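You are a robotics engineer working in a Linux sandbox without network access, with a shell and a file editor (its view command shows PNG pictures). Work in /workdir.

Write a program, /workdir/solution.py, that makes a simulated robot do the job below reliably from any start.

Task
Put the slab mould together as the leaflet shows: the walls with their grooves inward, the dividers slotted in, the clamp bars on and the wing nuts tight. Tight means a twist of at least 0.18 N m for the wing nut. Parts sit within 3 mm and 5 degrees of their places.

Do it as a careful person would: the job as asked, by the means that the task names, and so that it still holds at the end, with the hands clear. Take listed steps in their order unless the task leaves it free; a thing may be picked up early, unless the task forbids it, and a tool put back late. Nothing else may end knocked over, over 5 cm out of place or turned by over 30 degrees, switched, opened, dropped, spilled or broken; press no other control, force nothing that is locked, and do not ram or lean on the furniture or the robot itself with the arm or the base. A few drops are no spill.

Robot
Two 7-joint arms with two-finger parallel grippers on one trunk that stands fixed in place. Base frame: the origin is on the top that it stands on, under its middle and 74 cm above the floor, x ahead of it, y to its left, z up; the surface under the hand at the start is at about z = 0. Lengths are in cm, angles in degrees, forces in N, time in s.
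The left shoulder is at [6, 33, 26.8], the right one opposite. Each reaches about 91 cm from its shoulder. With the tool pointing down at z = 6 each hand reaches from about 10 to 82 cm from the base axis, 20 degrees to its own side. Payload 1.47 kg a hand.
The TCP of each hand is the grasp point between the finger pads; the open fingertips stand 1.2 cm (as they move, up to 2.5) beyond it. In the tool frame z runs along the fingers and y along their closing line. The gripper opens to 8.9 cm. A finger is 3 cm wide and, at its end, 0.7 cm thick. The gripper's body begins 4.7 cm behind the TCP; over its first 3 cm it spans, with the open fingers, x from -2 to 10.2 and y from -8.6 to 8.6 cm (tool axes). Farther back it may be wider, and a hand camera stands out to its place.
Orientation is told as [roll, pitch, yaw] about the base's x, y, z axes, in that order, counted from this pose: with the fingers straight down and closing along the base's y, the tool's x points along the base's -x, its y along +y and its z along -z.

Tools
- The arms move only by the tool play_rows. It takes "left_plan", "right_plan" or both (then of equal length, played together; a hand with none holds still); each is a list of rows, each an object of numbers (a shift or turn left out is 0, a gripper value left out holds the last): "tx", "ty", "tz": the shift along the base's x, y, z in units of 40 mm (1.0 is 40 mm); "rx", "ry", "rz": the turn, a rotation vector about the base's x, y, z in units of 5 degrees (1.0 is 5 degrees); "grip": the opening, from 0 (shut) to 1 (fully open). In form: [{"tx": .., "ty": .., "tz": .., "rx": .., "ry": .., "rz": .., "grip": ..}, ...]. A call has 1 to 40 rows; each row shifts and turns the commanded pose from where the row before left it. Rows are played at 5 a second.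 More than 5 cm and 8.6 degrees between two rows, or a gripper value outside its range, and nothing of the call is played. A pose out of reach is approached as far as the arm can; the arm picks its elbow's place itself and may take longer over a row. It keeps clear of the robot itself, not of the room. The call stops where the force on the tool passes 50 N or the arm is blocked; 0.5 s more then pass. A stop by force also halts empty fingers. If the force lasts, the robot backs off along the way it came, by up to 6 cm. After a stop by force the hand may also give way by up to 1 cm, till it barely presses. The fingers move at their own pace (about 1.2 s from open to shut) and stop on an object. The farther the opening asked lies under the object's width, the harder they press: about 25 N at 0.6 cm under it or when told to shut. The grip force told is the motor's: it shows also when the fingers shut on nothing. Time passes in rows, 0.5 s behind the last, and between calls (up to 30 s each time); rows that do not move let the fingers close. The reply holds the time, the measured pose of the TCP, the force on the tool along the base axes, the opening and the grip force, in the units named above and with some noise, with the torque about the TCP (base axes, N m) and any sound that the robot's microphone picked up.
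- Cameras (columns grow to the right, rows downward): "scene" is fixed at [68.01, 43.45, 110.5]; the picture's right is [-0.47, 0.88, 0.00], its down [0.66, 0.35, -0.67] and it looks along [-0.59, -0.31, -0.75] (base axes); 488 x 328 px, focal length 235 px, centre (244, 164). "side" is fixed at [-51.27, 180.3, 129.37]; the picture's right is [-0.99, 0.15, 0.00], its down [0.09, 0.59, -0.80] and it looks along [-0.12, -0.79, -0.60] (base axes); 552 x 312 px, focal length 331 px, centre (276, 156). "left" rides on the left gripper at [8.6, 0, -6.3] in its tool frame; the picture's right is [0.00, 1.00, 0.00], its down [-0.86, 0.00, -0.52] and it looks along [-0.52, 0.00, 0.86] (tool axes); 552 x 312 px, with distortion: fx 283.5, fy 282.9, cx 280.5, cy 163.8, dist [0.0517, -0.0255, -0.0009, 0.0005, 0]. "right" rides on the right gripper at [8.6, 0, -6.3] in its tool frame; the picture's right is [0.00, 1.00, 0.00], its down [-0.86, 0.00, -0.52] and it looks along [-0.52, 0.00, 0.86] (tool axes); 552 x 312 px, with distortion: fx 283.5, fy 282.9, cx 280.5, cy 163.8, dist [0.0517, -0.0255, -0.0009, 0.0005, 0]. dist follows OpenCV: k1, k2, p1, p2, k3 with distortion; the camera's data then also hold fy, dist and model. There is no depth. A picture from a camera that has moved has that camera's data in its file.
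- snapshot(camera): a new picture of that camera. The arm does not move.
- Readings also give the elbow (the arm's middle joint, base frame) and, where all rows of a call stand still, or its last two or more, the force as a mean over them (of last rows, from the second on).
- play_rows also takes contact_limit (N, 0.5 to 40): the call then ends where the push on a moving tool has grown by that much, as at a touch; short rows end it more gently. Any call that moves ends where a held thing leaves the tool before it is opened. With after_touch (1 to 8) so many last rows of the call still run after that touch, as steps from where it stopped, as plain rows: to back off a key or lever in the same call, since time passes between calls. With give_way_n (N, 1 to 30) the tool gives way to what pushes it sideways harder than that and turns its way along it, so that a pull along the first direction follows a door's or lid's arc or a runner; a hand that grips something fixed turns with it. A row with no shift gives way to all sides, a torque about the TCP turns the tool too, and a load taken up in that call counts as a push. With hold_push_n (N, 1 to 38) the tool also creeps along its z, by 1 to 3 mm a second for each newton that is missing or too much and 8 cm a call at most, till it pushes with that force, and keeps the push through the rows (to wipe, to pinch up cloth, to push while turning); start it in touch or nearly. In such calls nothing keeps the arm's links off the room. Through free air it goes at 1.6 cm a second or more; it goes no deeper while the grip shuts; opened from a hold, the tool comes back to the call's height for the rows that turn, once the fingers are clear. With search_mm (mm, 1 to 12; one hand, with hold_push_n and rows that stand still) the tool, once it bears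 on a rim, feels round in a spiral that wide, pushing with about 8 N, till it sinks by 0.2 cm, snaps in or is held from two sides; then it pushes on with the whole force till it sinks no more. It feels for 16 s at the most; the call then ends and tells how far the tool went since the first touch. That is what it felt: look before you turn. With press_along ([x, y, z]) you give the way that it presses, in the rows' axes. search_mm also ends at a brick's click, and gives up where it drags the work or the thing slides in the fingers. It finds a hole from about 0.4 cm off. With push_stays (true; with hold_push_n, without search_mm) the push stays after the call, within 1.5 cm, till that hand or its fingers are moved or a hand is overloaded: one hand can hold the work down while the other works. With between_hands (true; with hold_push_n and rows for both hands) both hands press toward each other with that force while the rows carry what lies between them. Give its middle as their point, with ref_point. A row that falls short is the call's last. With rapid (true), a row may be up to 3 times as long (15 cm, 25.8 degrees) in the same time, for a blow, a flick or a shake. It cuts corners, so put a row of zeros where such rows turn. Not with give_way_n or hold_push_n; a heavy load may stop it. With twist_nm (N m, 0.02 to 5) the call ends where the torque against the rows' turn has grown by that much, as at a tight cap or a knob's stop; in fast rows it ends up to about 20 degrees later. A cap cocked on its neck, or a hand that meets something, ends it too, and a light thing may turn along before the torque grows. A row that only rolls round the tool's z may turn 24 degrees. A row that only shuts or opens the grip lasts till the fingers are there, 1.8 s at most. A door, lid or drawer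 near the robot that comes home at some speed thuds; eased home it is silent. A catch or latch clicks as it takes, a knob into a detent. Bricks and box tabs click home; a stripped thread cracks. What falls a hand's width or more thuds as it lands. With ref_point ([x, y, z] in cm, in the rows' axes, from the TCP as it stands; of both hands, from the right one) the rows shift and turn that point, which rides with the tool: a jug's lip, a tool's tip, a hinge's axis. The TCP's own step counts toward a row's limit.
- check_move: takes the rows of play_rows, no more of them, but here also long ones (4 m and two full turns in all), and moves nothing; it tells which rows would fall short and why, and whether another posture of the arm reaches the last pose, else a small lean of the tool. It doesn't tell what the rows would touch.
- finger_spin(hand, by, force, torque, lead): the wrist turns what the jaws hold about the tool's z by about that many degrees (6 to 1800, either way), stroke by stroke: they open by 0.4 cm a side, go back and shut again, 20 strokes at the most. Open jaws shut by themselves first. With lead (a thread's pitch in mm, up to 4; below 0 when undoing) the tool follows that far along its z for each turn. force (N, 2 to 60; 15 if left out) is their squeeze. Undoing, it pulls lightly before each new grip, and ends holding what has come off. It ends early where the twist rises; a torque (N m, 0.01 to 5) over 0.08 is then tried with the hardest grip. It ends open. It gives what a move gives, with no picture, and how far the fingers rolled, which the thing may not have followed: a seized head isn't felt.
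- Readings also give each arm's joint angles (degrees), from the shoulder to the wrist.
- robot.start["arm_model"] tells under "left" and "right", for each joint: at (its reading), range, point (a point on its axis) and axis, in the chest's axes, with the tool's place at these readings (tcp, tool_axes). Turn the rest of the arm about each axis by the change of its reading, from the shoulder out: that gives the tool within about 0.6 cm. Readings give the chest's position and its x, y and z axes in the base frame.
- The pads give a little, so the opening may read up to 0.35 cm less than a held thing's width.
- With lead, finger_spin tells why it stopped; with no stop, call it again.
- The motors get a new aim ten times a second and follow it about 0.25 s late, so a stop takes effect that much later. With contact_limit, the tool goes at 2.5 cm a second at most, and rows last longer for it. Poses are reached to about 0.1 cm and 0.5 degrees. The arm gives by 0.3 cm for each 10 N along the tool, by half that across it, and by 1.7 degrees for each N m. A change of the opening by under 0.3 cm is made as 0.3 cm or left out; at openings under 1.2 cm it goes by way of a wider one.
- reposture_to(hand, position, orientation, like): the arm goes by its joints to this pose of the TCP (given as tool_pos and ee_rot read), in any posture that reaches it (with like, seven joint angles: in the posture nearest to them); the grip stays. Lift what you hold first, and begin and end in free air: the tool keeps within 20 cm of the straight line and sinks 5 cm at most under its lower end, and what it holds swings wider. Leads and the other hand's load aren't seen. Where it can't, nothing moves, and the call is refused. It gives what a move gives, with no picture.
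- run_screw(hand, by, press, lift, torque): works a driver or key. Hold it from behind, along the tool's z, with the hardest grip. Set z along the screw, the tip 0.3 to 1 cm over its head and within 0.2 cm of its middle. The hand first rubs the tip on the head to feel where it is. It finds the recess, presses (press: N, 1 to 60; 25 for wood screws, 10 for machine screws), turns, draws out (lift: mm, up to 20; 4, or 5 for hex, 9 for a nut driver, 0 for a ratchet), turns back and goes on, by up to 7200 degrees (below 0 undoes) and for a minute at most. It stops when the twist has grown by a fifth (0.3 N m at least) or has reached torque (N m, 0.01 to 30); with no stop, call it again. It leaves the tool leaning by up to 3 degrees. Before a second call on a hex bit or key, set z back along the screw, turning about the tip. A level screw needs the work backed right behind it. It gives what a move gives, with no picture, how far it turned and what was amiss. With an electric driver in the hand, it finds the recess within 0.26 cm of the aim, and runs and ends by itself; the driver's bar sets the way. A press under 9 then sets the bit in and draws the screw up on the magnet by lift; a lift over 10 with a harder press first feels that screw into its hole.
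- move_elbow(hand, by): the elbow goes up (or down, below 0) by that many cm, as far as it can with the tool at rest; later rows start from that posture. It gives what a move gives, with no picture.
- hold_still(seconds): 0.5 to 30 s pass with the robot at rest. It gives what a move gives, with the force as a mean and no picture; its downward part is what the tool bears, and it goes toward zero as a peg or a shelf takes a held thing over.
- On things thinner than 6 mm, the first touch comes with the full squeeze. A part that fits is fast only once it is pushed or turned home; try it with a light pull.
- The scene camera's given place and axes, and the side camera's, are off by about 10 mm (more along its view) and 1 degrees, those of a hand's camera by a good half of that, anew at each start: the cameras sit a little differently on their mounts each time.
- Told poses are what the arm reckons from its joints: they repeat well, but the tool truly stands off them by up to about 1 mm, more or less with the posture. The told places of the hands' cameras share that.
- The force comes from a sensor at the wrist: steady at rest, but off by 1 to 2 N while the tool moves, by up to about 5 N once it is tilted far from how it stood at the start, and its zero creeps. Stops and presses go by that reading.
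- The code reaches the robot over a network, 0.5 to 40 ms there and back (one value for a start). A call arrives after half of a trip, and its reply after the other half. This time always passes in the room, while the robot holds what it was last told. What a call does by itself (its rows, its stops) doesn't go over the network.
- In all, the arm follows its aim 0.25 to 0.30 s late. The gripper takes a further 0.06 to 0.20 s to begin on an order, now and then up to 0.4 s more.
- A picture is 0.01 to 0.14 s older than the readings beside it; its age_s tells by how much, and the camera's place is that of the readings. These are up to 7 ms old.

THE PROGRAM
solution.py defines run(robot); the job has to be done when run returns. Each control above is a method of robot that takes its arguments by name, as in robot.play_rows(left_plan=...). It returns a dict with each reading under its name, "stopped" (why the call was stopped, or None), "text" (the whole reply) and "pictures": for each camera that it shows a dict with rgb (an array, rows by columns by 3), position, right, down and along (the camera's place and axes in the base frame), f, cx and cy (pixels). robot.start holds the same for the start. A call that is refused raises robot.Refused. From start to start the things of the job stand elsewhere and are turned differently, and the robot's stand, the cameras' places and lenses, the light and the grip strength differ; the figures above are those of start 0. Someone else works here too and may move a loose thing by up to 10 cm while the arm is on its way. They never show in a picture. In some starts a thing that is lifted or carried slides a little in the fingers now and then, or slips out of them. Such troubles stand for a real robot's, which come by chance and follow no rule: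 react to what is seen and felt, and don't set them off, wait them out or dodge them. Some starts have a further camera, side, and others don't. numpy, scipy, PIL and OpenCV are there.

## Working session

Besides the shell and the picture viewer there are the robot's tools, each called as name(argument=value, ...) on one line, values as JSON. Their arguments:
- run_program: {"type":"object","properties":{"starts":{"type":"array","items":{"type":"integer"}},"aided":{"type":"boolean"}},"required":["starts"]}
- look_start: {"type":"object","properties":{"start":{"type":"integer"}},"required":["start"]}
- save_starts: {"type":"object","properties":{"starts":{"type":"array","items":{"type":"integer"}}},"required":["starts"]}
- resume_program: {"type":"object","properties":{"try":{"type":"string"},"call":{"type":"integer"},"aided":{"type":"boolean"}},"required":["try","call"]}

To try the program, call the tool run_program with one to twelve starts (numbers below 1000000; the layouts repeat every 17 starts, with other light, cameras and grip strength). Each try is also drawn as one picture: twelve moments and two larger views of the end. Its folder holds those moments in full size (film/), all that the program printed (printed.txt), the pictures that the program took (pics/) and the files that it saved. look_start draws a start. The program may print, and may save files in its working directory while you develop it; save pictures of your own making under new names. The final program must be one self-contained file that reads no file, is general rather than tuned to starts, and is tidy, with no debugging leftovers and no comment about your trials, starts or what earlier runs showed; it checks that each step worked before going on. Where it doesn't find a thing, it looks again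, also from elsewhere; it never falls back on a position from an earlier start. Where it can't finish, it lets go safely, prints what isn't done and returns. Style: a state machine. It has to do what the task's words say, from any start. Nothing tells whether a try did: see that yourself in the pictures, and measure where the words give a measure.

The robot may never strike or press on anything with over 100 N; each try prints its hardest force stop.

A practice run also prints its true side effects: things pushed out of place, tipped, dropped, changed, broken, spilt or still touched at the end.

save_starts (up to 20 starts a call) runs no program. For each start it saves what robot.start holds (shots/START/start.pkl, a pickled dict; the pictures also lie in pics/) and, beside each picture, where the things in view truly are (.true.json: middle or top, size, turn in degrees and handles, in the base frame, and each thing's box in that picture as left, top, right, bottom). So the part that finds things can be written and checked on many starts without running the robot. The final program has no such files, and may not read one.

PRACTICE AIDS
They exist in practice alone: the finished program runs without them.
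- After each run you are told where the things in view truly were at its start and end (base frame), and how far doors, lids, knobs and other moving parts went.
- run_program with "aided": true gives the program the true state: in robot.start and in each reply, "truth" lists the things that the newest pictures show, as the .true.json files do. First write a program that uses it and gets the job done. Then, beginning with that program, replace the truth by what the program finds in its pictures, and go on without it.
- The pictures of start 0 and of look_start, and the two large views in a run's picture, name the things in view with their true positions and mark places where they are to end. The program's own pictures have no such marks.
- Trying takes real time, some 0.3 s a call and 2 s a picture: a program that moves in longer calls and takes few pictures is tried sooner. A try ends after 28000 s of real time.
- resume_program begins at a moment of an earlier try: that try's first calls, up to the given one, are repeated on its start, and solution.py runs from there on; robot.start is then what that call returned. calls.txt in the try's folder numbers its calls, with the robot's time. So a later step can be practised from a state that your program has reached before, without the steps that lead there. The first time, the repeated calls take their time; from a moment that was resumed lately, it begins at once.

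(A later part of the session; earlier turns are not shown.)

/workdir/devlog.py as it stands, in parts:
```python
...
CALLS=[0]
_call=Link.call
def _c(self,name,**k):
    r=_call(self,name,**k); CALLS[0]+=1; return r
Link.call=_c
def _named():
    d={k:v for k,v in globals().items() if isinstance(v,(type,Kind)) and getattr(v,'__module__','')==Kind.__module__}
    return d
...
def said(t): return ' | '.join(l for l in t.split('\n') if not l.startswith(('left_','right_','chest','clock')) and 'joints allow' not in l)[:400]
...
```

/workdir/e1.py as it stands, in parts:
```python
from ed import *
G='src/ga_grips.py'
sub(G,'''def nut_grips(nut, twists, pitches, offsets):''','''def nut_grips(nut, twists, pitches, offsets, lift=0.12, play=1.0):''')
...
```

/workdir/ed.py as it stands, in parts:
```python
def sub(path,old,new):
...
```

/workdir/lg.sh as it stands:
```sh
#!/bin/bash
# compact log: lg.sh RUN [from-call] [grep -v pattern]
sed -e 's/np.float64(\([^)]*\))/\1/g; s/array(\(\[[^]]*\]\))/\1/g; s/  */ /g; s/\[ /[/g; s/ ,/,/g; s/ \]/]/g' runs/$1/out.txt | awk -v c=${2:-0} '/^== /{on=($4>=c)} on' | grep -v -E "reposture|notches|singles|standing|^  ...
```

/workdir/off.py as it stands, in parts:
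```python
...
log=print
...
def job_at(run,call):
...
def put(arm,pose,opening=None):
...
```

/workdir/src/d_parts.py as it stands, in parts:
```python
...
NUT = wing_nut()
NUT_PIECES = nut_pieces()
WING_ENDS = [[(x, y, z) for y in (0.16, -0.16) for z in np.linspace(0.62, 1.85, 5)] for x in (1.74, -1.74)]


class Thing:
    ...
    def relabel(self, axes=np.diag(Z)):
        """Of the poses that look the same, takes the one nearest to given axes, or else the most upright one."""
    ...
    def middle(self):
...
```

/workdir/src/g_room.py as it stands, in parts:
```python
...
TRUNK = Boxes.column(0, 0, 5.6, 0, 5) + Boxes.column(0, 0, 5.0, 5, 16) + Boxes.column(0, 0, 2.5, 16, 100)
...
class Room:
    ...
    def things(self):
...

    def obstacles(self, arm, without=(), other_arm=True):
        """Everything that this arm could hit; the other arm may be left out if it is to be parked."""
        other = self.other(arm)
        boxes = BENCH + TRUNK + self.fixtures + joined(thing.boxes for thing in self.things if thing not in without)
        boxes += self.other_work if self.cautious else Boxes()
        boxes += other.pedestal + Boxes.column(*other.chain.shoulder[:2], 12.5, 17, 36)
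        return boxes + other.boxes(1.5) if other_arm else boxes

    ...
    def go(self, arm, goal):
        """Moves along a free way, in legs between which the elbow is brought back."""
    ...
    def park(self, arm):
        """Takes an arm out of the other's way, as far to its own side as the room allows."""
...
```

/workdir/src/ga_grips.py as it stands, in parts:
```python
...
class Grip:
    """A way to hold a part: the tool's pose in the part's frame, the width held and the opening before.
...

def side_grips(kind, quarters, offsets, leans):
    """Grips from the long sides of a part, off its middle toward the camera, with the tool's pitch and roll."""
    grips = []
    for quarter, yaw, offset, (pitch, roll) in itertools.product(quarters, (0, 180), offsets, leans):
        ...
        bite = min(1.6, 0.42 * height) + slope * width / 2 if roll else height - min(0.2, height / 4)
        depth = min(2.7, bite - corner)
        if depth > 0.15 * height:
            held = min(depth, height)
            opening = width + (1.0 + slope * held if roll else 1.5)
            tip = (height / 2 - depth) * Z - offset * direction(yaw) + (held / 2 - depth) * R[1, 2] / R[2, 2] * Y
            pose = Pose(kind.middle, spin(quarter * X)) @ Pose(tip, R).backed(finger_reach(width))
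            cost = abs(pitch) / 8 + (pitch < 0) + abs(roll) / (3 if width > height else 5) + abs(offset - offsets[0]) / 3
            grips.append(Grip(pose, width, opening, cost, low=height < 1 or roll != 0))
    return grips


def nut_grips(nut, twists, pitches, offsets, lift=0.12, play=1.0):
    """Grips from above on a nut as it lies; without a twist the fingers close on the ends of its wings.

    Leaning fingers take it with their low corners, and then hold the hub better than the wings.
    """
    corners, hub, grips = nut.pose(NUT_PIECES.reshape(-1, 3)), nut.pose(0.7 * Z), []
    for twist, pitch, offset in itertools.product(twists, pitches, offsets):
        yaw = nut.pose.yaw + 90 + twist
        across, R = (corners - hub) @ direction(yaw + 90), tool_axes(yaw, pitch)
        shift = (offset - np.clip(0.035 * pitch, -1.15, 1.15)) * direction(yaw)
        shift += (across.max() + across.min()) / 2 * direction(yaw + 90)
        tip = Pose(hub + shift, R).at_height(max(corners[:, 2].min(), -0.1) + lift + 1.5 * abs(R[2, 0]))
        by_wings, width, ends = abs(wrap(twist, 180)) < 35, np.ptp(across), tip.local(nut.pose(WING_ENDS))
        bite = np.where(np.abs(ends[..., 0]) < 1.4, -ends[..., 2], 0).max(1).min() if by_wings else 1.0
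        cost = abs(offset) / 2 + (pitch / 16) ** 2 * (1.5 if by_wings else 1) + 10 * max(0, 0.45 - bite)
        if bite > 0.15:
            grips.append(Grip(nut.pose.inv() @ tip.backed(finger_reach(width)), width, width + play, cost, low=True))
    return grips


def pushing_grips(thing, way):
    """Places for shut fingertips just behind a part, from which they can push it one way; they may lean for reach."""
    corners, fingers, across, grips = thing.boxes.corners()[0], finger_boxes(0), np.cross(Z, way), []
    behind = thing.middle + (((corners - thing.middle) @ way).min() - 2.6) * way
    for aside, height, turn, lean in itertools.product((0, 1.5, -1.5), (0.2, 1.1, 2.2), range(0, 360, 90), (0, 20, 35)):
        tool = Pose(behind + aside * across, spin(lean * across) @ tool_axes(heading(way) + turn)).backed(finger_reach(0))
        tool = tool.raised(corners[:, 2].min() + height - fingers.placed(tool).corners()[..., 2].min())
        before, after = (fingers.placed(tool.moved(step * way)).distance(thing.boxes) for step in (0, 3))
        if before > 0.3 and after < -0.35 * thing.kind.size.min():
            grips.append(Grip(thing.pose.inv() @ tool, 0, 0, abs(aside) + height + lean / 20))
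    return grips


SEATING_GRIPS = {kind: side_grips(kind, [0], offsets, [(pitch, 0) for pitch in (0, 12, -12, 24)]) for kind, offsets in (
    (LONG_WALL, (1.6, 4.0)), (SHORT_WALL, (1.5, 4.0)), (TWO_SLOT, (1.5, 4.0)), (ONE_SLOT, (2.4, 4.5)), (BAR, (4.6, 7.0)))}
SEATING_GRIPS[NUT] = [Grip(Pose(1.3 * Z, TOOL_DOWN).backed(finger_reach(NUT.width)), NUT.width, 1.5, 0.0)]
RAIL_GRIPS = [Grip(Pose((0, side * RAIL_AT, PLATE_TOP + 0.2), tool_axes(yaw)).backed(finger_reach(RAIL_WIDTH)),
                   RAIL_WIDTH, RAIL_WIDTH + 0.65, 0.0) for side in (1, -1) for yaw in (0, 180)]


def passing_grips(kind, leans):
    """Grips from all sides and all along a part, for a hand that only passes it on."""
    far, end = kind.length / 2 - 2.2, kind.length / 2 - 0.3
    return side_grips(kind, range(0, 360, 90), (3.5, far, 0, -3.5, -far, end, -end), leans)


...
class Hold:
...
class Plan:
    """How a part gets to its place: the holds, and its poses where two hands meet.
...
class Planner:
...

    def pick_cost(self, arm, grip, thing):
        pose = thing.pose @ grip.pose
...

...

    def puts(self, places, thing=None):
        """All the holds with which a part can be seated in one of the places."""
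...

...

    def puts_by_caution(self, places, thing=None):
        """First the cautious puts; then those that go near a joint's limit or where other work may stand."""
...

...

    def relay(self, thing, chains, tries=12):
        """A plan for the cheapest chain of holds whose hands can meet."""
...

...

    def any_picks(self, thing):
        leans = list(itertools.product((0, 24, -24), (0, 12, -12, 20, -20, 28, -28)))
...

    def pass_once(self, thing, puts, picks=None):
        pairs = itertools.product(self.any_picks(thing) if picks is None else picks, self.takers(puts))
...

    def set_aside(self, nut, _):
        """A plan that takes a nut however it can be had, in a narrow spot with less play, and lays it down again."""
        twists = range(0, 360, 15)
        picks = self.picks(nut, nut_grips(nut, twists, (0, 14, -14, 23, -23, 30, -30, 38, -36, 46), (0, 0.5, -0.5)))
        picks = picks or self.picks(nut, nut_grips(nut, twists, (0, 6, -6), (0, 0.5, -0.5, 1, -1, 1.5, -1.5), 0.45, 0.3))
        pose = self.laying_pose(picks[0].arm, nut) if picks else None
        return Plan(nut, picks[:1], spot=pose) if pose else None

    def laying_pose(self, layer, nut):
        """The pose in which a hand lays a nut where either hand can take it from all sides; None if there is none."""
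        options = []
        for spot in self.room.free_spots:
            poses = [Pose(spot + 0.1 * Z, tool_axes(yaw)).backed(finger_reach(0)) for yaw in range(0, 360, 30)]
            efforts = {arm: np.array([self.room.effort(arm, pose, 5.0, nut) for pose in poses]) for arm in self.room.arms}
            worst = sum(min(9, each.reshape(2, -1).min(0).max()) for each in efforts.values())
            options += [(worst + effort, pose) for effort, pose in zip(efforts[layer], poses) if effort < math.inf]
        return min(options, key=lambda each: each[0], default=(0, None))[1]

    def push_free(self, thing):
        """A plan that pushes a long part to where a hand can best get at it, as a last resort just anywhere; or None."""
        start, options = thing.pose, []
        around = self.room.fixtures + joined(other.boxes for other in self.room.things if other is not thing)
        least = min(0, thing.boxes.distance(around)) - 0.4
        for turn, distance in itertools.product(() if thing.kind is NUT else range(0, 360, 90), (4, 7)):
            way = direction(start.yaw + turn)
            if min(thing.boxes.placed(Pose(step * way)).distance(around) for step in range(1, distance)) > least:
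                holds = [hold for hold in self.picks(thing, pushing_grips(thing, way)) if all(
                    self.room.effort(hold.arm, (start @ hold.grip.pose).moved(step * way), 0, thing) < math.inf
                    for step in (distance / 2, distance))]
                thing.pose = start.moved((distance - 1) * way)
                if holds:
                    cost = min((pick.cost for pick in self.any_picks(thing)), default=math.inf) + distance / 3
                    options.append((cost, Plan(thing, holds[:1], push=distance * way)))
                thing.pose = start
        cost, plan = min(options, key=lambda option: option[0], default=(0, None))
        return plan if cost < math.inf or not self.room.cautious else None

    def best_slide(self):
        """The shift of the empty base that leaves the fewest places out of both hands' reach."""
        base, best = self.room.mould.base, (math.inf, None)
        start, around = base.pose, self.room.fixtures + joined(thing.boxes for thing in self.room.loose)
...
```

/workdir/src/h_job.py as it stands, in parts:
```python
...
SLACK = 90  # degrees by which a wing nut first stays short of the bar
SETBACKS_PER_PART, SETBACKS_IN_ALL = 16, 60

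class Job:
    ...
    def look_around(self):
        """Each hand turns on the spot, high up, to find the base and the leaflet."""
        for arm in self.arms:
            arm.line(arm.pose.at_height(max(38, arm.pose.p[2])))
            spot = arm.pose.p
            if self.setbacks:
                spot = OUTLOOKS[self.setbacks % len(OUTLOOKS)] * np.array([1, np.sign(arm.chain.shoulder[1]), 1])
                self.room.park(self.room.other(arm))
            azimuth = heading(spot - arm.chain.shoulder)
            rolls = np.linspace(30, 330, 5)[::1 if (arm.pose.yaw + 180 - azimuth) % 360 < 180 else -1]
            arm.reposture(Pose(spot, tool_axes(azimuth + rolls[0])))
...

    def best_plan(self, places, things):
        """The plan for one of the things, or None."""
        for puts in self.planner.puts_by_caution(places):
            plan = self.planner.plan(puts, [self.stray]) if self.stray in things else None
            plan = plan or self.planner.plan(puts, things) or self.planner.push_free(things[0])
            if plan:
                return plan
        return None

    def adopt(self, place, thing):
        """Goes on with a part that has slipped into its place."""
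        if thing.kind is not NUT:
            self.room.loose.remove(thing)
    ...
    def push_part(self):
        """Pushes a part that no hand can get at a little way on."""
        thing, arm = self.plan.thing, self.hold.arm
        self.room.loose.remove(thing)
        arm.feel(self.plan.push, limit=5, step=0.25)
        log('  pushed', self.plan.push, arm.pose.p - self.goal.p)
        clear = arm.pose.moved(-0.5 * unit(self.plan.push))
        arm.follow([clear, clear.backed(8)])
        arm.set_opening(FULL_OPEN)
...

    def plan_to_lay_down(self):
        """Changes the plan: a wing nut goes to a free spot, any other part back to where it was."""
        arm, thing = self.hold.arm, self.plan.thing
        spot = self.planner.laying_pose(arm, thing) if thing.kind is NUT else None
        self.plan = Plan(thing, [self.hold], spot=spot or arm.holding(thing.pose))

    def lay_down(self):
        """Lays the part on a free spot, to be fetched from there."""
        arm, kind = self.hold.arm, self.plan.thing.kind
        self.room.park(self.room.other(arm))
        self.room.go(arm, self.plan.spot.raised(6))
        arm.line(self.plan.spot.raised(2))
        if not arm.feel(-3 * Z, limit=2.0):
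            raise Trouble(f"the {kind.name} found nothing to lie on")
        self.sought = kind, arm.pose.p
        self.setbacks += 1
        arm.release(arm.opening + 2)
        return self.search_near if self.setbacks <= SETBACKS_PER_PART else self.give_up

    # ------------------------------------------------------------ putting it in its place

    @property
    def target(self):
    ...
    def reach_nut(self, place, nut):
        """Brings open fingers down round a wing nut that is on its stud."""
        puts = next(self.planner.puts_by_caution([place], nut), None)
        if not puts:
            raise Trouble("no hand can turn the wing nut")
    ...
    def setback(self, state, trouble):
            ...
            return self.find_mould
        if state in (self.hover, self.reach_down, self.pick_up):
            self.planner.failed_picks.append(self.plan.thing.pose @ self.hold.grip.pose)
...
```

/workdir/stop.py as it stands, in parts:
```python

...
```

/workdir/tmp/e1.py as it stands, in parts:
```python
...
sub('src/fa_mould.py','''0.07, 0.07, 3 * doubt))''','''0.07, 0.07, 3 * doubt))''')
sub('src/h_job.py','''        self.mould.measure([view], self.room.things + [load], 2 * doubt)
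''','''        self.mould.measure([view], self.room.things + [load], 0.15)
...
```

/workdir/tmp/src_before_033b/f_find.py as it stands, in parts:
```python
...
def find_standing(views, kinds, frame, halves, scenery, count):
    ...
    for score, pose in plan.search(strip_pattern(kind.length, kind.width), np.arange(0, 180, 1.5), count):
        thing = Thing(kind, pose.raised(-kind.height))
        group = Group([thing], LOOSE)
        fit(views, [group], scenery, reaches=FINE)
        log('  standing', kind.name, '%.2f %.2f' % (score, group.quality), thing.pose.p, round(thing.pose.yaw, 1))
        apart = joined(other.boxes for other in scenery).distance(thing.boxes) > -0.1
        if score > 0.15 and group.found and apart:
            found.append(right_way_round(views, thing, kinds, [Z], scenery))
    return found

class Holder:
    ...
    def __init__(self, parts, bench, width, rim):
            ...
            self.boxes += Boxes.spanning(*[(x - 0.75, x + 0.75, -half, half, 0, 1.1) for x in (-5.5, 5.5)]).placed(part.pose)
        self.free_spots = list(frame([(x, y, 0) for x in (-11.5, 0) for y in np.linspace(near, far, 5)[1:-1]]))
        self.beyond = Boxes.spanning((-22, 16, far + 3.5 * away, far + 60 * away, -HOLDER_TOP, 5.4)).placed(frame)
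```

View /workdir/tmp/m1.png

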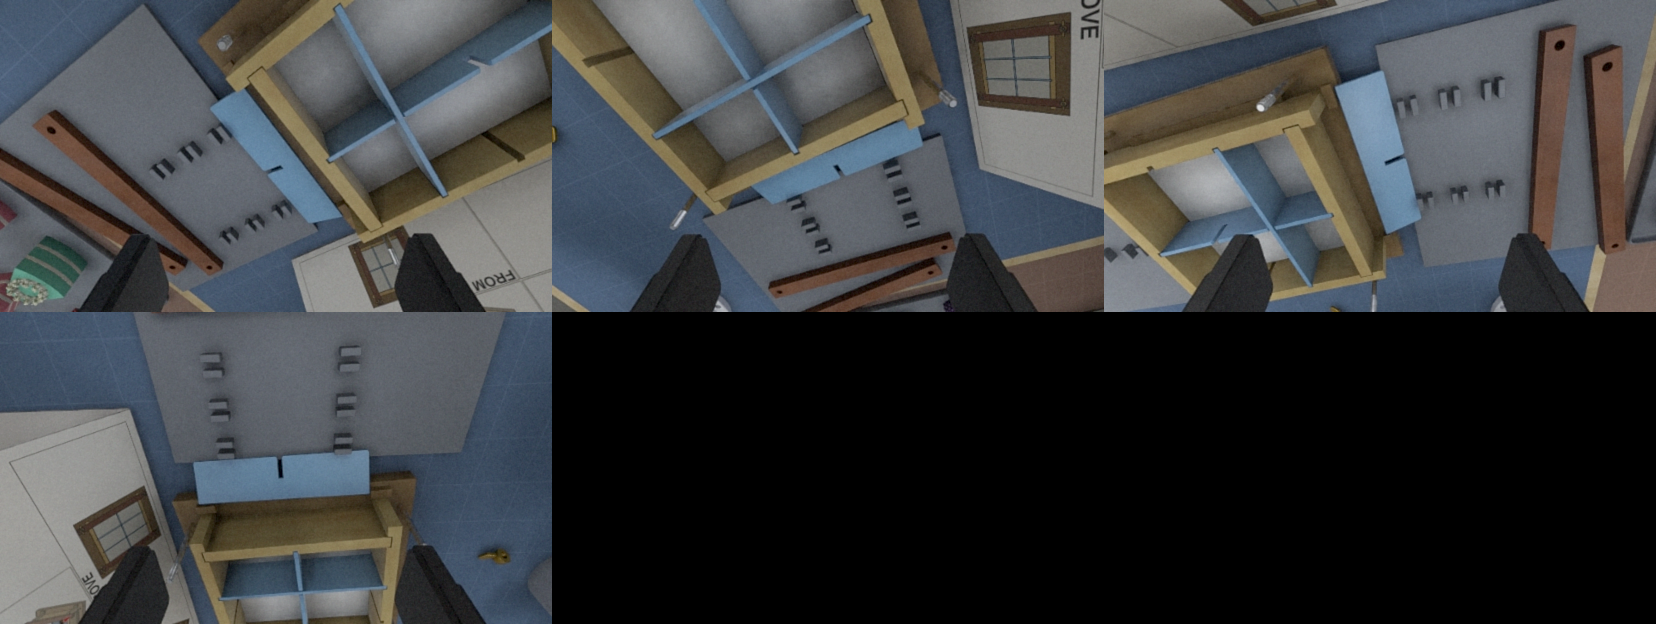

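```bash
cd /workdir && grep -E "standing|found" runs/033_start84/out.txt | head -30 | cut -c1-150; W=230 ./lg.sh 033_start84 330 "way |peck|at -" | head -90
```

```text
  standing long wall 0.80 0.79 [ 35.926 -10.082   0.787] 0.1
  standing long wall 0.74 0.75 [ 35.93  -15.103   0.791] 0.1
  standing short wall 0.84 0.95 [35.904 -0.037  0.773] 0.1
  standing short wall 0.83 0.98 [35.916 -5.03   0.769] 0.1
  standing one-slot divider 0.64 0.99 [ 36.984 -53.859   0.749] 0.4
  standing one-slot divider 0.60 0.99 [ 36.999 -57.574   0.748] 0.4
  standing one-slot divider 0.54 0.97 [ 37.077 -50.165   0.739] 0.5
  standing clamp bar 0.63 1.00 [ 34.021 -62.421   0.772] 0.5
  standing clamp bar 0.28 0.98 [ 43.503 -69.73    0.77 ] -1.5
  found long wall [ 35.919 -10.068   3.267] -180.0
   found long wall [ 35.923 -15.087   3.272] -179.9
   found short wall [35.907 -0.038  3.262] -180.0
   found short wall [35.917 -5.032  3.256] -179.9
   found one-slot divider [ 36.973 -53.86    2.921] 0.4
   found one-slot divider [ 36.992 -57.575   2.922] 0.4
   found clamp bar [ 34.015 -62.421   1.344] 0.4
   found clamp bar [ 43.489 -69.738   1.338] -1.6
   found wing nut [ 11.024 -18.034   0.536] 83.9
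   found wing nut [19.588  5.006  0.628] 63.0
   found wing nut [  2.882 -18.147   0.637] -136.3
   found wing nut [15.792 -2.299  0.395] -177.3
   TROUBLE reposture_to was refused: it found no way there; nothing moved
== choose call 330 real 704 clock 613.8 shot 50
 plan short wall [35.907 -0.038 3.262] [('right', [1.5, -0., 4.825], [0., 0., -1.], 0.9, [-9., 0., 2.], 0)] [] None
== hover call 330 real 704 clock 613.8 shot 50
 refit q 1.00 0.98 [137. 44.] [-0.041 0.096 -0.005] [-0.041 0.096 -0.004 -0. 0. -0.139] [0.006 0.003 0.011 0. 0. 0.036]
 relocated [35.948 -0.134 3.259] [0.041 -0.096 -0.004] [0. -0. -0.139]
== reach_down call 342 real 726 clock 648.0 shot 51
 down False ([-0.055, 0.107, -0.038], [0.09, 0.425, -0.191])
== pick_up call 344 real 729 clock 652.3 shot 51
 gripped 1.22 1.2 ([-0.035, -0.013, -0.028], [0.09, 0.425, -0.191])
== set_level call 348 real 735 clock 657.2 shot 51
 mould q 0.84 n 620 [-0.002 -0.04 0.02 -0.176 -0.131 0.061] [0.003 0.003 0.004 0.034 0.027 0.019]
 rest True [-0.8 0. 2.6] -0.052 ([-0.7, 0.3, -0.9], [-0.09, -0.13, 0.02])
== line_up call 357 real 762 clock 676.8 shot 52
 refit q 0.92 0.95 [45. 19.] [-0.021 -0.041 -0.] [-0.021 -0.038 -0. -0. 0. 0.129] [0.003 0.006 0. 0. 0. 0.071]
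 mould q 0.90 n 270 [-0.034 -0.007 -0.019 -0.018 -0.098 0.055] [0.005 0.008 0.008 0.05 0.046 0.029]
 line up ([0.055, 0.016, -0.049], [0., -0., -0.059])
 refit q 0.89 0.95 [45. 19.] [0.002 -0.011 -0.] [0.002 -0.01 -0. -0. 0. 0.008] [0.003 0.006 0. 0. 0. 0.072]
 mould q 0.95 n 243 [-0.001 0.004 -0.009 -0.007 -0.119 -0.009] [0.004 0.008 0.007 0.049 0.044 0.025]
 line up ([0.001, 0.037, 0.011], [0., -0., -0.072])
== seat call 371 real 785 clock 692.5 shot 54
 pressed [0. 0.] 0.04 [[-1.011, 0.261, 0.], [-0.056, -0.102, 0.]]
== let_go call 375 real 799 clock 705.2 shot 54
 press short wall [-5.111 -0. 7.478] 0.104 [-1.3 0. -0.5]
 press short wall [5.137 -0. 7.478] 0.084 [-1.8 0.1 1.4]
== check_part call 385 real 816 clock 721.9 shot 54
 mould q 0.93 n 604 [-0.047 -0.007 -0.001 0.015 -0.01 0.087] [0.003 0.006 0.007 0.039 0.025 0.018]
 long wall [-0.019 -0.001 -0.] -0.23
 long wall [0.002 0.001 0.] 0.06
 short wall [0.063 -0.009 -0.] 0.18
 short wall [-0.017 -0.034 -0.] 0.09
== choose call 388 real 820 clock 725.4 shot 55
== search_wide call 388 real 820 clock 725.4 shot 55
 stray 0.54 q 0.00 0.50 gap -0.44 False False [36.885 -54.621 2.688] [0.036 0.251 -0.967] [1. 1. 1. 15. 6. 4.]
 stray 0.53 q 0.00 0.50 gap -0.44 False False [36.896 -54.443 2.66] [0.035 0.171 -0.985] [1. 1. 1. 15. 6. 4.]
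 stray 0.49 q 0.00 0.50 gap 0.12 False True [36.687 -58.518 2.242] [0.016 0.159 -0.987] [1. 1. 1. 15. 6. 4.]
 stray 0.48 q 1.00 0.88 gap 0.99 False True [36.89 -49.873 2.955] [0.001 0.132 0.991] [0.016 0.087 0.017 2.254 0.186 0.138]
 stray 0.48 q 1.00 0.88 gap 0.99 False True [36.891 -49.87 2.955] [0.001 0.133 0.991] [0.016 0.087 0.017 2.253 0.186 0.14]
 stray 0.46 q 0.98 0.50 gap 0.01 False True [37.166 -56.115 4.261] [0.099 -0.153 -0.983] [0.991 0.158 0.114 1.461 2.619 3.195]
 find two-slot divider [37.403 -32.127 2.] [([36.89, -49.873, 2.955], [0.001, 0.132, 0.991])]
== choose call 398 real 839 clock 745.0 shot 58
 plan two-slot divider [36.89 -49.873 2.955] [('right', [1.5, -0., 4.188], [0., 0., -1.], 0.9, [0., 0., 2.6], 180)] [] None
== hover call 398 real 840 clock 745.0 shot 58
 refit q 0.97 0.80 [124. 28.] [0.162 0.003 -0.017] [0.161 0.005 -0.016 0. 0. -0.177] [0.014 0.004 0.019 0. 0. 0.034]
 relocated [37.051 -49.866 2.939] [0.162 0.007 -0.016] [0. 0. -0.177]
== reach_down call 402 real 850 clock 758.7 shot 59
 down False ([0.011, -0.037, 0.011], [-0.107, -0.049, 0.154])
== pick_up call 404 real 853 clock 763.0 shot 59
 gripped 0.42 0.4 ([0.021, 0.083, 0.021], [0.093, -0.047, 0.154])
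== set_level call 408 real 862 clock 767.9 shot 59
 mould q 0.93 n 457 [-0.002 -0.005 0.085 0.04 0.084 0.086] [0.006 0.004 0.007 0.038 0.038 0.027]
 rest True [-0. 8.9 7.] -0.161 ([-1., 0., -0.2], [-0.1, -0.14, 0.])
 anew ([0.004, -0.003, -0.06], [-0.004, -0.1, 0.])
 TROUBLE the two-slot divider slipped out of the right hand
 from [-2.9 -59.7 2.4 179.2 2.4 60.6 89.7] goal [24.54 -33.36 16.138] [-1.138 -63.753 0. 172.494 -0.008 71.359 91.394]
 at right [24.48 -33.34 16.11] [0.1 0. 87.5] [-3.4 -64. 2.3 172.6 2.2 71.5 89.4] F [-1.3 0.2 -0.7] T [-0.06 -0.21 0.01] w 0.0 19.1
 stopped in row 3 (right hand): the held thing left the tool; the commanded pose is now the measured one
== search_near call 419 real 892 clock 786.9 shot 60
 stray 0.65 q 0.79 0.98 gap -0.21 False True [22.069 -30.177 4.528] [0.344 -0.622 -0.703] [0.016 0.013 0.012 0.272 0.082 0.048]
 stray 0.65 q 0.79 0.98 gap -0.21 False True [22.069 -30.177 4.528] [0.344 -0.622 -0.703] [0.016 0.013 0.012 0.272 0.082 0.049]
 stray 0.65 q 0.79 0.98 gap -0.21 False True [22.069 -30.177 4.528] [0.344 -0.622 -0.703] [0.016 0.013 0.012 0.273 0.082 0.049]
 stray 0.40 q 0.13 0.19 gap -0.73 False False [21.447 -31.005 6.332] [-0.16 0.984 0.083] [0.018 0.024 0.02 0.861 0.237 0.271]
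 stray 0.38 q 0.46 0.24 gap 2.71 False False [30.838 -32.525 10.375] [-0.001 -0.981 -0.197] [0.007 0.005 0.012 0.509 0.04 0.056]
 stray 0.38 q 0.16 0.21 gap -0.11 False True [21.334 -31.693 6.959] [-0.027 0.995 -0.096] [0.021 0.026 0.031 1.307 0.232 0.252]
 stray 0.65 q 0.79 0.98 gap -0.21 False True [22.069 -30.177 4.527] [0.344 -0.622 -0.703] [0.015 0.013 0.012 0.271 0.082 0.049]
 stray 0.65 q 0.32 0.13 gap -1.30 False False [21.666 -30.202 4.966] [-0.381 -0.891 0.249] [0.015 0.013 0.008 0.37 0.074 0.147]
 stray 0.65 q 0.65 0.45 gap -0.99 False False [22.361 -30.18 4.264] [0.342 -0.758 -0.555] [0.01 0.014 0.01 0.415 0.114 0.203]
 stray 0.65 q 0.58 0.58 gap -1.71 False False [23.197 -30.124 4.002] [0.346 -0.142 -0.927] [0.02 0.136 0.017 3.11 0.085 0.042]
 stray 0.65 q 0.79 0.98 gap -0.21 False True [22.068 -30.177 4.527] [0.344 -0.622 -0.703] [0.015 0.013 0.012 0.272 0.082 0.049]
 stray 0.65 q 0.31 0.12 gap -1.30 False False [21.665 -30.203 4.965] [0.381 0.891 0.249] [0.015 0.013 0.008 0.369 0.074 0.147]
 stray 0.65 q 0.65 0.44 gap -1.00 False False [22.36 -30.18 4.262] [0.342 -0.758 -0.555] [0.01 0.014 0.01 0.414 0.113 0.203]
 stray 0.65 q 0.10 0.08 gap -5.72 False False [22.649 -30.028 0.532] [0.574 0.523 -0.63] [0.596 0.484 0.143 7.497 0.857 1.461]
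 find two-slot divider [24.48 -33.34 2.] [([22.069, -30.177, 4.528], [0.344, -0.622, -0.703])]
== choose call 431 real 918 clock 804.2 shot 64
 plan two-slot divider [22.069 -30.177 4.528] [('left', [9.452, -0.362, -1.179], [-0.407, 0.19, 0.894], 9.5, None, 0), ('right', [-0.488, 0., 3.973], [-0.407, 0., -0.914], 3.7, [0., 0., 2.6], 180)] [[32.786, 5.327, 12.562]] None
== hover call 431 real 923 clock 804.2 shot 64
 refit q 0.51 0.86 [104. 5.] [0.065 -0.038 0.064] [0.074 0.068 0.001 -0. 0. -0.198] [0.03 0.015 0.03 0. 0. 0.093]
 relocated [22.029 -30.084 4.53] [-0.043 0.088 0.001] [-0. 0. -0.198]
== reach_down call 443 real 957 clock 850.9 shot 65
 down False ([0.152, 0.038, 0.252], [-0.046, -0.045, -0.109])
== pick_up call 445 real 960 clock 855.5 shot 65
 gripped 0.46 0.4 ([0.472, 0.088, 0.132], [-0.02, -0.554, 0.1])
== size_up call 449 real 969 clock 860.6 shot 65
 size up [(0.0, 0.5, [-0.19, 0.88, 0.43]), (0.05, 0.5, [-0.15, 0.93, 0.33]), (0.0, 0.5, [-0.1, 0.97, 0.22]), (0.05, 0.67, [-0.05, 0.99, 0.11]), (0.05, 0.67, [-0., 1., -0.]), (0.0, 0.5, [0.05, 0.99, -0.11]), (0.0, 0.5, [0.1, 0.97, 
== hand_over call 450 real 971 clock 860.6 shot 66
 refit q 0.11 0.22 [149. 34.] [-0.713 0.084 0.594] [-0.455 -0.22 0.607 -2.052 1.113 1.228] [0.056 0.068 0.049 1.111 0.687 0.548]
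 reach (0, 0) ([-0.051, 0.036, -0.076], [0.301, -0.313, -0.261])
 reach (0, 0.2) ([-0.026, -0.05, -0.039], [-0.097, 0.28, 0.163])
 reach (0, -0.2) ([-0.078, -0.084, 0.062], [0.042, -0.122, -0.207])
 reach (0, 0.4) ([0.039, -0.025, -0.152], [0.042, -0.122, -0.207])
 reach (0, -0.4) ([-0.004, 0.043, 0.066], [0.042, -0.122, -0.207])
```

```bash
cd /workdir && cp -r src tmp/src_before_034 && cat ed.py && cat > e2.py <<'E'
from ed import *
# A: the survey fits each part with its own shape
sub('src/f_find.py','''        thing = Thing(kind, pose.raised(-kind.height))
        group = Group([thing], LOOSE)
        fit(views, [group], scenery, reaches=FINE)
''','''        thing = Thing(kind, pose.raised(-kind.height))
        fit(views, [Group([thing], LOOSE)], scenery, reaches=FINE)
        thing = right_way_round(views, thing, kinds, [Z], scenery)
        group = Group([thing], LOOSE)
        fit(views, [group], scenery, reaches=FINE)
''')
sub('src/f_find.py',"            found.append(right_way_round(views, thing, kinds, [Z], scenery))\n","            found.append(thing)\n")
sub('src/f_find.py',"log('  standing', kind.name, '%.2f %.2f' % (score, group.quality),","log('  standing', thing.kind.name, '%.2f %.2f %.2f' % (score, group.quality, group.ends_quality),")
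E
PYTHONPATH=. python e2.py && ./build.sh devlog.py stop.py exp5.py && cat > t61.py <<'E'
from off import *
import off,cProfile,pstats
off.log=lambda *a:None
job=job_at('033_start71',697); t=job.stray
pr=cProfile.Profile(); pr.enable()
t0=time.time(); p=job.planner.any_picks(t); print(len(p),time.time()-t0)
pr.disable(); pstats.Stats(pr).sort_stats('cumtime').print_stats(14)
E
python t61.py | cut -c1-150 | head -40
```

```text
def sub(path,old,new):
    s=open(path).read(); assert s.count(old)==1,(path,old,s.count(old)); open(path,'w').write(s.replace(old,new))
def between(path,a,b,new):
    s=open(path).read(); assert s.count(a)==1,(a,s.count(a)); i=s.index(a); j=s.index(b,i+1) if b else len(s); open(path,'w').write(s[:i]+new+s[j:])
0 3.9940319061279297
         4498231 function calls (4461865 primitive calls) in 3.994 seconds

   Ordered by: cumulative time
   List reduced from 162 to 14 due to restriction <14>

   ncalls  tottime  percall  cumtime  percall filename:lineno(function)
        1    0.000    0.000    3.994    3.994 <string>:1868(any_picks)
        1    0.000    0.000    3.929    3.929 <string>:1818(picks)
        1    0.000    0.000    3.929    3.929 <string>:1800(cheapest_first)
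  36367/1    0.015    0.000    3.929    3.929 {built-in method builtins.sorted}
        1    0.001    0.001    3.929    3.929 <string>:1801(<genexpr>)
     2017    0.004    0.000    3.928    0.002 <string>:1819(<genexpr>)
     2016    0.006    0.000    3.923    0.002 <string>:1811(pick_cost)
      616    0.006    0.000    3.905    0.006 <string>:1510(effort)
     1232    0.002    0.000    2.908    0.002 <string>:1513(<genexpr>)
      616    0.001    0.000    2.907    0.005 {built-in method builtins.any}
      616    0.004    0.000    2.905    0.005 <string>:1503(gap)
      616    0.167    0.000    2.018    0.003 <string>:277(solve)
      520    0.006    0.000    0.874    0.002 <string>:1497(clearance)
     7278    0.389    0.000    0.872    0.000 <string>:260(frames)
```

```bash
cd /workdir && cat > e2.py <<'E'
from ed import *
G='src/ga_grips.py'; J='src/h_job.py'; R='src/g_room.py'; P='src/d_parts.py'
sub(P,'''WING_ENDS = [[(x, y, z) for y in (0.16, -0.16) for z in np.linspace(0.62, 1.85, 5)] for x in (1.74, -1.74)]
''','''NUT_POINTS = np.array([(a + b) / 2 for piece in NUT_PIECES for a, b in itertools.combinations_with_replacement(piece, 2)])
''')
sub(G,'''def side_grips(kind, quarters, offsets, leans):
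    """Grips from the long sides of a part, off its middle toward the camera, with the tool's pitch and roll."""
''','''def side_grips(kind, quarters, offsets, leans, narrow=False):
    """Grips from the long sides of a part, off its middle toward the camera, with the tool's pitch and roll.

    Narrow grips need less room: they have less play and don't reach as deep.
    """
''')
sub(G,"        depth = min(2.7, bite - corner)\n","        depth = min(1.2 if narrow else 2.7, bite - corner)\n")
sub(G,"            opening = width + (1.0 + slope * held if roll else 1.5)\n","            opening = width + slope * held + (0.6 if narrow else 1.0 if roll else 1.5)\n")
sub(G,"            grips.append(Grip(pose, width, opening, cost, low=height < 1 or roll != 0))\n","            grips.append(Grip(pose, width, opening, cost + 3 * narrow, low=height < 1 or roll != 0))\n")
between(G,'def nut_grips(','SEATING_GRIPS = {','''def nut_grips(nut, twists, pitches, offsets, lift=0.12, play=1.0):
    """Grips from above on a nut as it lies; without a twist the fingers close on the ends of its wings.

    Leaning fingers take it with their low corners, and then hold the hub better than the wings.
    """
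    points, hub, grips = nut.pose(NUT_POINTS), nut.pose(0.7 * Z), []
    for twist, pitch, offset in itertools.product(twists, pitches, offsets):
        yaw = nut.pose.yaw + 90 + twist
        R, shift = tool_axes(yaw, pitch), (offset - np.clip(0.035 * pitch, -1.15, 1.15)) * direction(yaw)
        tip = Pose(hub + shift, R).at_height(max(points[:, 2].min(), -0.1) + lift + 1.5 * abs(R[2, 0]))
        x, y, z = tip.local(points).T
        between = y[z < max(0.35, z.min() + 1)]
        ends, depth = (between.min(), between.max()), np.where(np.abs(x) < 1.4, -z, 0)
        bite, width = min(depth[np.abs(y - end) < 0.13].max() for end in ends), np.ptp(ends)
        cost = abs(offset) / 2 + (pitch / 16) ** 2 * (1.5 if abs(wrap(twist, 180)) < 35 else 1)
        cost += 10 * max(0, 0.45 - bite) + 2 * lift + 6 * (1 - play)
        if bite > 0.15:
            tool = tip.moved(np.mean(ends) * R[:, 1]).backed(finger_reach(width))
            grips.append(Grip(nut.pose.inv() @ tool, width, width + play, cost, low=True))
    return grips


def pushing_grips(thing, way):
    """Places for shut fingertips just behind a part, from which they can push it one way; they may lean for reach."""
    corners, fingers, across, grips = thing.boxes.corners(), finger_boxes(0), np.cross(Z, way), []
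    behind = thing.middle + (((corners - thing.middle) @ way).min() - 2.6) * way
    for aside, height, turn, lean in itertools.product((0, 1.5, -1.5), (0.2, 1.1, 2.2), range(0, 360, 90), (0, 20, 35)):
        tool = Pose(behind + aside * across, spin(lean * across) @ tool_axes(heading(way) + turn)).backed(finger_reach(0))
        tool = tool.raised(corners[..., 2].min() + height - fingers.placed(tool).corners()[..., 2].min())
        tool = tool.moved((fingers.placed(tool).distance(thing.boxes) - 0.5) * way)
        if fingers.placed(tool.moved(1.5 * way)).distance(thing.boxes) < -0.35 * thing.kind.size.min():
            grips.append(Grip(thing.pose.inv() @ tool, 0, 0, abs(aside) + height + lean / 20))
    return grips


def dragging_grips(thing):
    """Places for shut fingertips on top of a part, from which they can drag it."""
    fingers, grips = finger_boxes(0), []
    spots = [(thing.pose(thing.kind.middle + share * thing.kind.length * X), 2 * abs(share)) for share in (0, 0.25, -0.25)]
    if thing.kind is NUT:
        hub = thing.pose(0.55 * Z)
        spots = [(hub, 0)] + [(hub + 0.6 * direction(angle), 1) for angle in range(0, 360, 45)]
    for (spot, cost), yaw, pitch in itertools.product(spots, range(0, 360, 30), (0, 20, -20)):
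        tool = Pose(spot - 0.05 * pitch * direction(yaw), tool_axes(yaw, pitch)).backed(finger_reach(0)).raised(4)
        for _ in range(3):
            tool = tool.raised(-fingers.placed(tool).distance(thing.boxes))
        grips.append(Grip(thing.pose.inv() @ tool, 0, 0, 1.5 + cost + abs(pitch) / 20, low=True))
    return grips


''')
sub(G,'''def passing_grips(kind, leans):''','''def passing_grips(kind, leans, narrow=False):''')
sub(G,"(3.5, far, 0, -3.5, -far, end, -end), leans)","(3.5, far, 0, -3.5, -far, end, -end), leans, narrow)")
between(G,'    def pick_cost(','    def puts(','''    def picks(self, thing, grips, count=50):
        """About the cheapest holds in which the hands can take a part where it lies."""
        def cost(grip):
            pose = poses[grip]
            failures = sum(np.linalg.norm(pose.p - other.p) < 1.2 and (pose.R * other.R).sum() > 2.9
                           for other in self.failed_picks)
            return grip.cost + 3 * failures + 6 * (1 + pose.R[2, 2])

        poses, around = {grip: thing.pose @ grip.pose for grip in grips}, self.room.scene([thing])
        free = (grip for grip in sorted((grip for grip in grips if poses[grip].R[2, 2] < -0.5), key=cost)
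                if finger_boxes(grip.opening).placed(poses[grip]).distance(around) >= 0.1)
        holds = (Hold(arm, grip, cost(grip) + self.room.effort(arm, poses[grip], grip.opening, thing))
                 for grip in itertools.islice(free, 250 + 25 * count) for arm in self.room.arms)
        return cheapest_first(itertools.islice((hold for hold in holds if hold.cost < math.inf), count))

''')
between(G,'    def puts_by_caution(','    def relay(','''    def by_caution(self, attempt, *arguments):
        """What an attempt gives with caution; or else when it may go near a joint's limit or where other work may stand."""
        self.room.cautious = True
        result = attempt(*arguments)
        if not result:
            self.room.cautious = False
            result = attempt(*arguments)
        return result

    def plan(self, places, things):
        """The simplest plan that brings one of the things to one of the places, or None."""
        puts, direct = self.puts(places), []
        for thing in things:
            thing.relabel()
            for pick in self.picks(thing, SEATING_GRIPS[thing.kind]):
                direct += [(pick.cost + put.cost - pick.grip.cost, Plan(thing, [put])) for put in puts
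                           if put.arm is pick.arm and put.grip is pick.grip]
        if direct or not puts:
            return min(direct, key=lambda each: each[0], default=(0, None))[1]
        ways = (self.pass_nut, self.set_aside) if things[0].kind is NUT else (self.pass_once, self.pass_twice)
        return next(filter(None, (way(thing, puts) for way in ways for thing in things)), None)

''')
between(G,'    def any_picks(','    def pass_once(','''    def any_picks(self, thing, count=50):
        """Holds on a part however it can be had; in a narrow spot they have less play or keep the fingertips higher."""
        if thing.kind is NUT:
            leans, offsets = (0, 14, -14, 23, -23, 30, -30, 38, -36, 46), (0, 0.5, -0.5, 1, -1)
            grips = [grip for lift, play in itertools.product((0.12, 0.5, 0.95), (1.0, 0.4))
                     for grip in nut_grips(thing, range(0, 360, 15), leans, offsets, lift, play)]
        else:
            leans = list(itertools.product((0, 24, -24, 45), (0, 8, -8, 14, -14, 20, -20, 28, -28)))
            grips = passing_grips(thing.kind, leans) + passing_grips(thing.kind, leans, narrow=True)
        return self.picks(thing, grips, count)[:16]

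''')
between(G,'    def set_aside(','    def best_slide(','''    def set_aside(self, nut, _):
        """A plan that takes a nut however it can be had, and lays it down again."""
        plans = (Plan(nut, [pick], spot=self.laying_pose(pick.arm, nut)) for pick in self.any_picks(nut)[:3])
        return next((plan for plan in plans if plan.spot), None)

    def laying_pose(self, layer, thing):
        """The pose in which a hand lays a part down where either hand can take it from all sides; None if there is none."""
        options, around = [], self.room.scene([thing])
        for spot in self.room.free_spots:
            poses = [Pose(spot + 0.1 * Z, tool_axes(yaw)).backed(finger_reach(0)) for yaw in range(0, 360, 30)]
            efforts = {arm: np.array([self.room.effort(arm, pose, 5.0, thing) for pose in poses]) for arm in self.room.arms}
            cost = sum(min(9, each.reshape(2, -1).min(0).max()) for each in efforts.values())
            cost += np.linalg.norm(spot - thing.middle) / 15
            for effort, pose in zip(efforts[layer], poses):
                if thing.kind is not NUT:
                    pose = pose.moved((spot - (pose @ layer.held.pose)(thing.kind.middle)) * [1, 1, 0])
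                    while layer.held.boxes.placed(pose).distance(around) < 0.1:
                        pose = pose.raised(0.5)
                    effort = self.room.effort(layer, pose, 6.0, thing) + 3 * layer.held.boxes.placed(pose).corners()[..., 2].min()
                options += [(cost + effort, pose)] if effort < math.inf else []
        return min(options, key=lambda each: each[0], default=(0, None))[1]

    def push_free(self, thing):
        """A plan that pushes or drags a part to where there is more room to get at it, or None."""
        around, options = self.room.scene([thing]), []
        least, standing = min(0, thing.boxes.distance(around)) - 0.4, around.above(thing.middle[2])
        start, distances = thing.pose, (1.5, 3, 5) if thing.kind is NUT else (4, 7, 10)
        for turn, distance in itertools.product(range(0, 360, 30 if thing.kind is NUT else 45), distances):
            way = direction(start.yaw + turn)
            if min(thing.boxes.placed(Pose(step * way)).distance(around) for step in np.arange(distance, 0, -0.5)) > least:
                thing.pose = start.moved(distance * way)
                grips = (nut_grips(thing, range(0, 360, 30), [0], [0]) if thing.kind is NUT else
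                         passing_grips(thing.kind, [(0, 0), (0, 14), (0, -14), (24, 0)]))
                cost = min([12] + [pick.cost for pick in self.picks(thing, grips, 2)]) + distance / 4
                options.append((cost - min(4, thing.boxes.distance(standing)) + self.room.chance.random(), way, distance))
                thing.pose = start
        drags = dragging_grips(thing)
        for _, way, distance in sorted(options, key=lambda option: option[0]):
            for hold in self.picks(thing, pushing_grips(thing, way) + drags):
                tool, shift = start @ hold.grip.pose, (distance + (0 if hold.grip.low else 0.5)) * way
                if all(self.room.effort(hold.arm, tool.moved(share * shift), 0, thing) < math.inf for share in (1, 0.7, 0.35)):
                    return Plan(thing, [hold], push=shift)
        return None

''')
sub(R,'''    def obstacles(self, arm, without=(), other_arm=True):
        """Everything that this arm could hit; the other arm may be left out if it is to be parked."""
        other = self.other(arm)
        boxes = BENCH + TRUNK + self.fixtures + joined(thing.boxes for thing in self.things if thing not in without)
        boxes += self.other_work if self.cautious else Boxes()
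''','''    def scene(self, without=()):
        """The bench and all that stands on it, but for the arms."""
        return BENCH + TRUNK + self.fixtures + joined(thing.boxes for thing in self.things if thing not in without)

    def obstacles(self, arm, without=(), other_arm=True):
        """Everything that this arm could hit; the other arm may be left out if it is to be parked."""
        other = self.other(arm)
        boxes = self.scene(without) + (self.other_work if self.cautious else Boxes())
''')
between(J,'    def best_plan(','    def adopt(','''    def best_plan(self, places, things):
        """The plan for one of the things, or None. A stray goes first, and is pushed free if it is hard to get at."""
        planner = self.planner
        if self.stray in things:
            plan = planner.by_caution(planner.plan, places, [self.stray])
            if not plan or not plan.holds[0].place and plan.holds[0].cost > AWKWARD + self.setbacks / 2:
                plan = planner.by_caution(planner.push_free, self.stray) or plan
            if plan:
                return plan
        return planner.by_caution(planner.plan, places, things)

''')
sub(J,"SETBACKS_PER_PART, SETBACKS_IN_ALL","AWKWARD = 7  # the cost of a pick that is not tried at once\nSETBACKS_PER_PART, SETBACKS_IN_ALL")
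sub(J,"        puts = next(self.planner.puts_by_caution([place], nut), None)\n","        puts = self.planner.by_caution(self.planner.puts, [place], nut)\n")
sub(J,'''        """Pushes a part that no hand can get at a little way on."""
        thing, arm = self.plan.thing, self.hold.arm
        self.room.loose.remove(thing)
        arm.feel(self.plan.push, limit=5, step=0.25)
''','''        """Pushes a part that is hard to get at a little way on, or drags it by a light pressure from above."""
        thing, arm = self.plan.thing, self.hold.arm
        self.room.loose.remove(thing)
        if self.hold.grip.low:
            arm.play([row()] * 3 + rows_between(arm.pose, arm.pose.moved(self.plan.push), 0.3), hold_push_n=4)
        else:
            arm.feel(self.plan.push, limit=5, step=0.25)
''')
sub(J,"        clear = arm.pose.moved(-0.5 * unit(self.plan.push))\n","        clear = arm.pose.moved(0.8 * Z if self.hold.grip.low else -0.5 * unit(self.plan.push))\n")
sub(J,"log('  pushed', self.plan.push, arm.pose.p - self.goal.p)","log('  pushed', self.hold.grip.low, self.plan.push, arm.pose.p - self.goal.p, arm.read('contact_force'), said(arm.link.reading['text']))")
sub(J,"(self.hover, self.reach_down, self.pick_up):","(self.hover, self.reach_down, self.push_part, self.pick_up):")
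between(J,'    def plan_to_lay_down(','    # ------------------------------------------------------------ putting it','''    def plan_to_lay_down(self):
        """Changes the plan: the part goes to a free spot, or else straight down."""
        arm, thing = self.hold.arm, self.plan.thing
        spot = self.planner.laying_pose(arm, thing)
        if spot is None:
            spot, around = arm.pose, self.room.scene()
            while arm.hand_boxes.placed(spot).distance(around) > 0.6:
                spot = spot.raised(-0.5)
        self.plan = Plan(thing, [self.hold], spot=spot)

    def lay_down(self):
        """Lays the part on a free spot, to be fetched from there."""
        arm = self.hold.arm
        self.room.park(self.room.other(arm))
        self.room.go(arm, self.plan.spot.raised(6))
        arm.feel(-8 * Z, limit=2.0, step=0.25)
        self.sought = arm.load.kind, arm.load.middle
        self.setbacks += 1
        arm.release(arm.opening + 2)
        return self.search_near if self.setbacks <= SETBACKS_PER_PART else self.give_up

''')
sub(J,'''        for arm in self.arms:
            if arm.held:
                with contextlib.suppress(Trouble):
                    self.room.go(arm, arm.holding(self.plan.thing.pose.raised(3)))
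                arm.feel(-arm.pose.p[2] * Z, step=0.3)
''','''        for arm in self.arms:
            if arm.held:
                with contextlib.suppress(Trouble):
                    self.plan_to_lay_down()
                    self.lay_down()
            if arm.held:
                arm.feel(-arm.pose.p[2] * Z, step=0.3)
''')
sub('src/f_find.py',"for x in (-11.5, 0) for y","for x in (-14, -11.5, 0) for y")
E
PYTHONPATH=. python e2.py && ./build.sh devlog.py stop.py exp5.py && cat > t61.py <<'E'
from off import *
import off
off.log=lambda *a:None
for run,call in (('033_start71',649),('033_start71',697),('033_start74',None),('033_start81',None),('033_start84',431)):
    calls=[int(l.split()[3]) for l in open(f'runs/{run}/out.txt') if l.startswith('== choose')]
    job=job_at(run,call or calls[-1]); t=job.stray; b=job.mould.base.pose
    if t not in job.room.loose: job.room.loose.append(t)
    job.setbacks=1; job.planner.failed_picks=[]
    t0=time.time(); p=job.planner.any_picks(t); print(run,call or calls[-1],b.local(t.middle),[round(h.cost,1) for h in p[:5]],round(time.time()-t0))
    t0=time.time(); p=job.best_plan(job.mould.open_places(),[t])
    print('   ',p and ([(h.arm.hand,round(h.cost,1),round(h.grip.width,2),round(h.grip.opening,2),h.grip.low,b.local((t.pose@h.grip.pose)(2.47*Z)),(t.pose@h.grip.pose).R[:,2]) for h in p.holds],p.spot and p.spot.p,None if p.push is None else p.push@b.R),round(time.time()-t0))
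E
python t61.py
```

```text
033_start71 649 [-13.498   1.253   1.921] [] 0
    ([('left', np.float64(1.8), 0, 0, True, array([-13.498,   1.253,   3.01 ]), array([ 0.,  0., -1.]))], None, array([-0.028,  7.   ,  0.   ])) 3
033_start71 697 [-13.654  -0.581   1.685] [] 0
    ([('left', np.float64(1.8), 0, 0, True, array([-13.654,  -0.581,   2.181]), array([-0., -0., -1.]))], None, array([-0.146, -3.997,  0.   ])) 3
033_start74 1321 [-0.925  1.89   3.285] [] 1
    ([('left', np.float64(2.7), 0, 0, True, array([-1.047,  2.042,  4.45 ]), array([ 0.,  0., -1.]))], None, array([0.968, 1.146, 0.   ])) 2
033_start81 1440 [13.902 -1.75   0.896] [np.float64(7.5), np.float64(7.5), np.float64(7.5), np.float64(7.5), np.float64(7.6)] 1
    ([('left', np.float64(7.5), np.float64(2.97), np.float64(3.97), True, array([14.503, -1.905,  0.848]), array([ 0., -0., -1.]))], array([35.913, -4.525,  3.321]), None) 3
033_start84 431 [ 1.633 11.457  4.496] [np.float64(8.6), np.float64(9.0), np.float64(9.4), np.float64(9.6), np.float64(9.8)] 1
    ([('right', np.float64(3.7), 0, 0, True, array([ 1.595, 12.456,  6.092]), array([-0.342,  0.   , -0.94 ]))], None, array([-6.677,  2.101,  0.   ])) 4
```

```bash
cd /workdir && cat > e2.py <<'E'
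from ed import *
G='src/ga_grips.py'
sub(G,"        grips.append(Grip(thing.pose.inv() @ tool, 0, 0, 1.5 + cost + abs(pitch) / 20, low=True))\n","        height = tool(finger_reach(0) * Z)[2] - spot[2]\n        grips.append(Grip(thing.pose.inv() @ tool, 0, 0, 1 + cost + height + abs(pitch) / 20, low=True))\n")
sub('devlog.py',"    r=_call(self,name,**k); CALLS[0]+=1; return r\n","    r=_call(self,name,**k); CALLS[0]+=1\n    if 'leant' in r.get('text','') : log('   LEANT',CALLS[0],said(r['text']))\n    return r\n")
E
PYTHONPATH=. python e2.py; cat > stop3.py <<'E'

_T0=time.time()
def STOP(job,state): return time.time()-_T0>1500 or state in (job.set_level,job.give_up)
_ls2=load_state
def load_state(robot,text):
    job,state=_ls2(robot,text); job.setbacks=1; job.all_setbacks=1; return job,state
_find=Job.find
def find(self,views,kind,point,radius):
    T=[t for t in self.arms[0].link.reading.get('truth',[]) if t['name']==kind.name]
    log('  truth',[(np.round(t['centre'],1).tolist(),t.get('yaw'),t.get('tilt')) for t in T])
    return _find(self,views,kind,point,radius)
Job.find=find
E
cat stop3.py exp5.py > exp11.py; grep "^== " runs/033_start74/out.txt | tail -6; ./res.sh 033_start74 1300 exp11.py
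```

```text
== search_near call 1300 real 3173 clock 2615.4 shot 171
== choose call 1311 real 3200 clock 2654.0 shot 175
== search_near call 1311 real 3222 clock 2654.0 shot 175
== choose call 1321 real 3248 clock 2691.1 shot 179
== give_up call 1321 real 3270 clock 2691.1 shot 179
== finish call 1321 real 3270 clock 2691.1 shot 179
```

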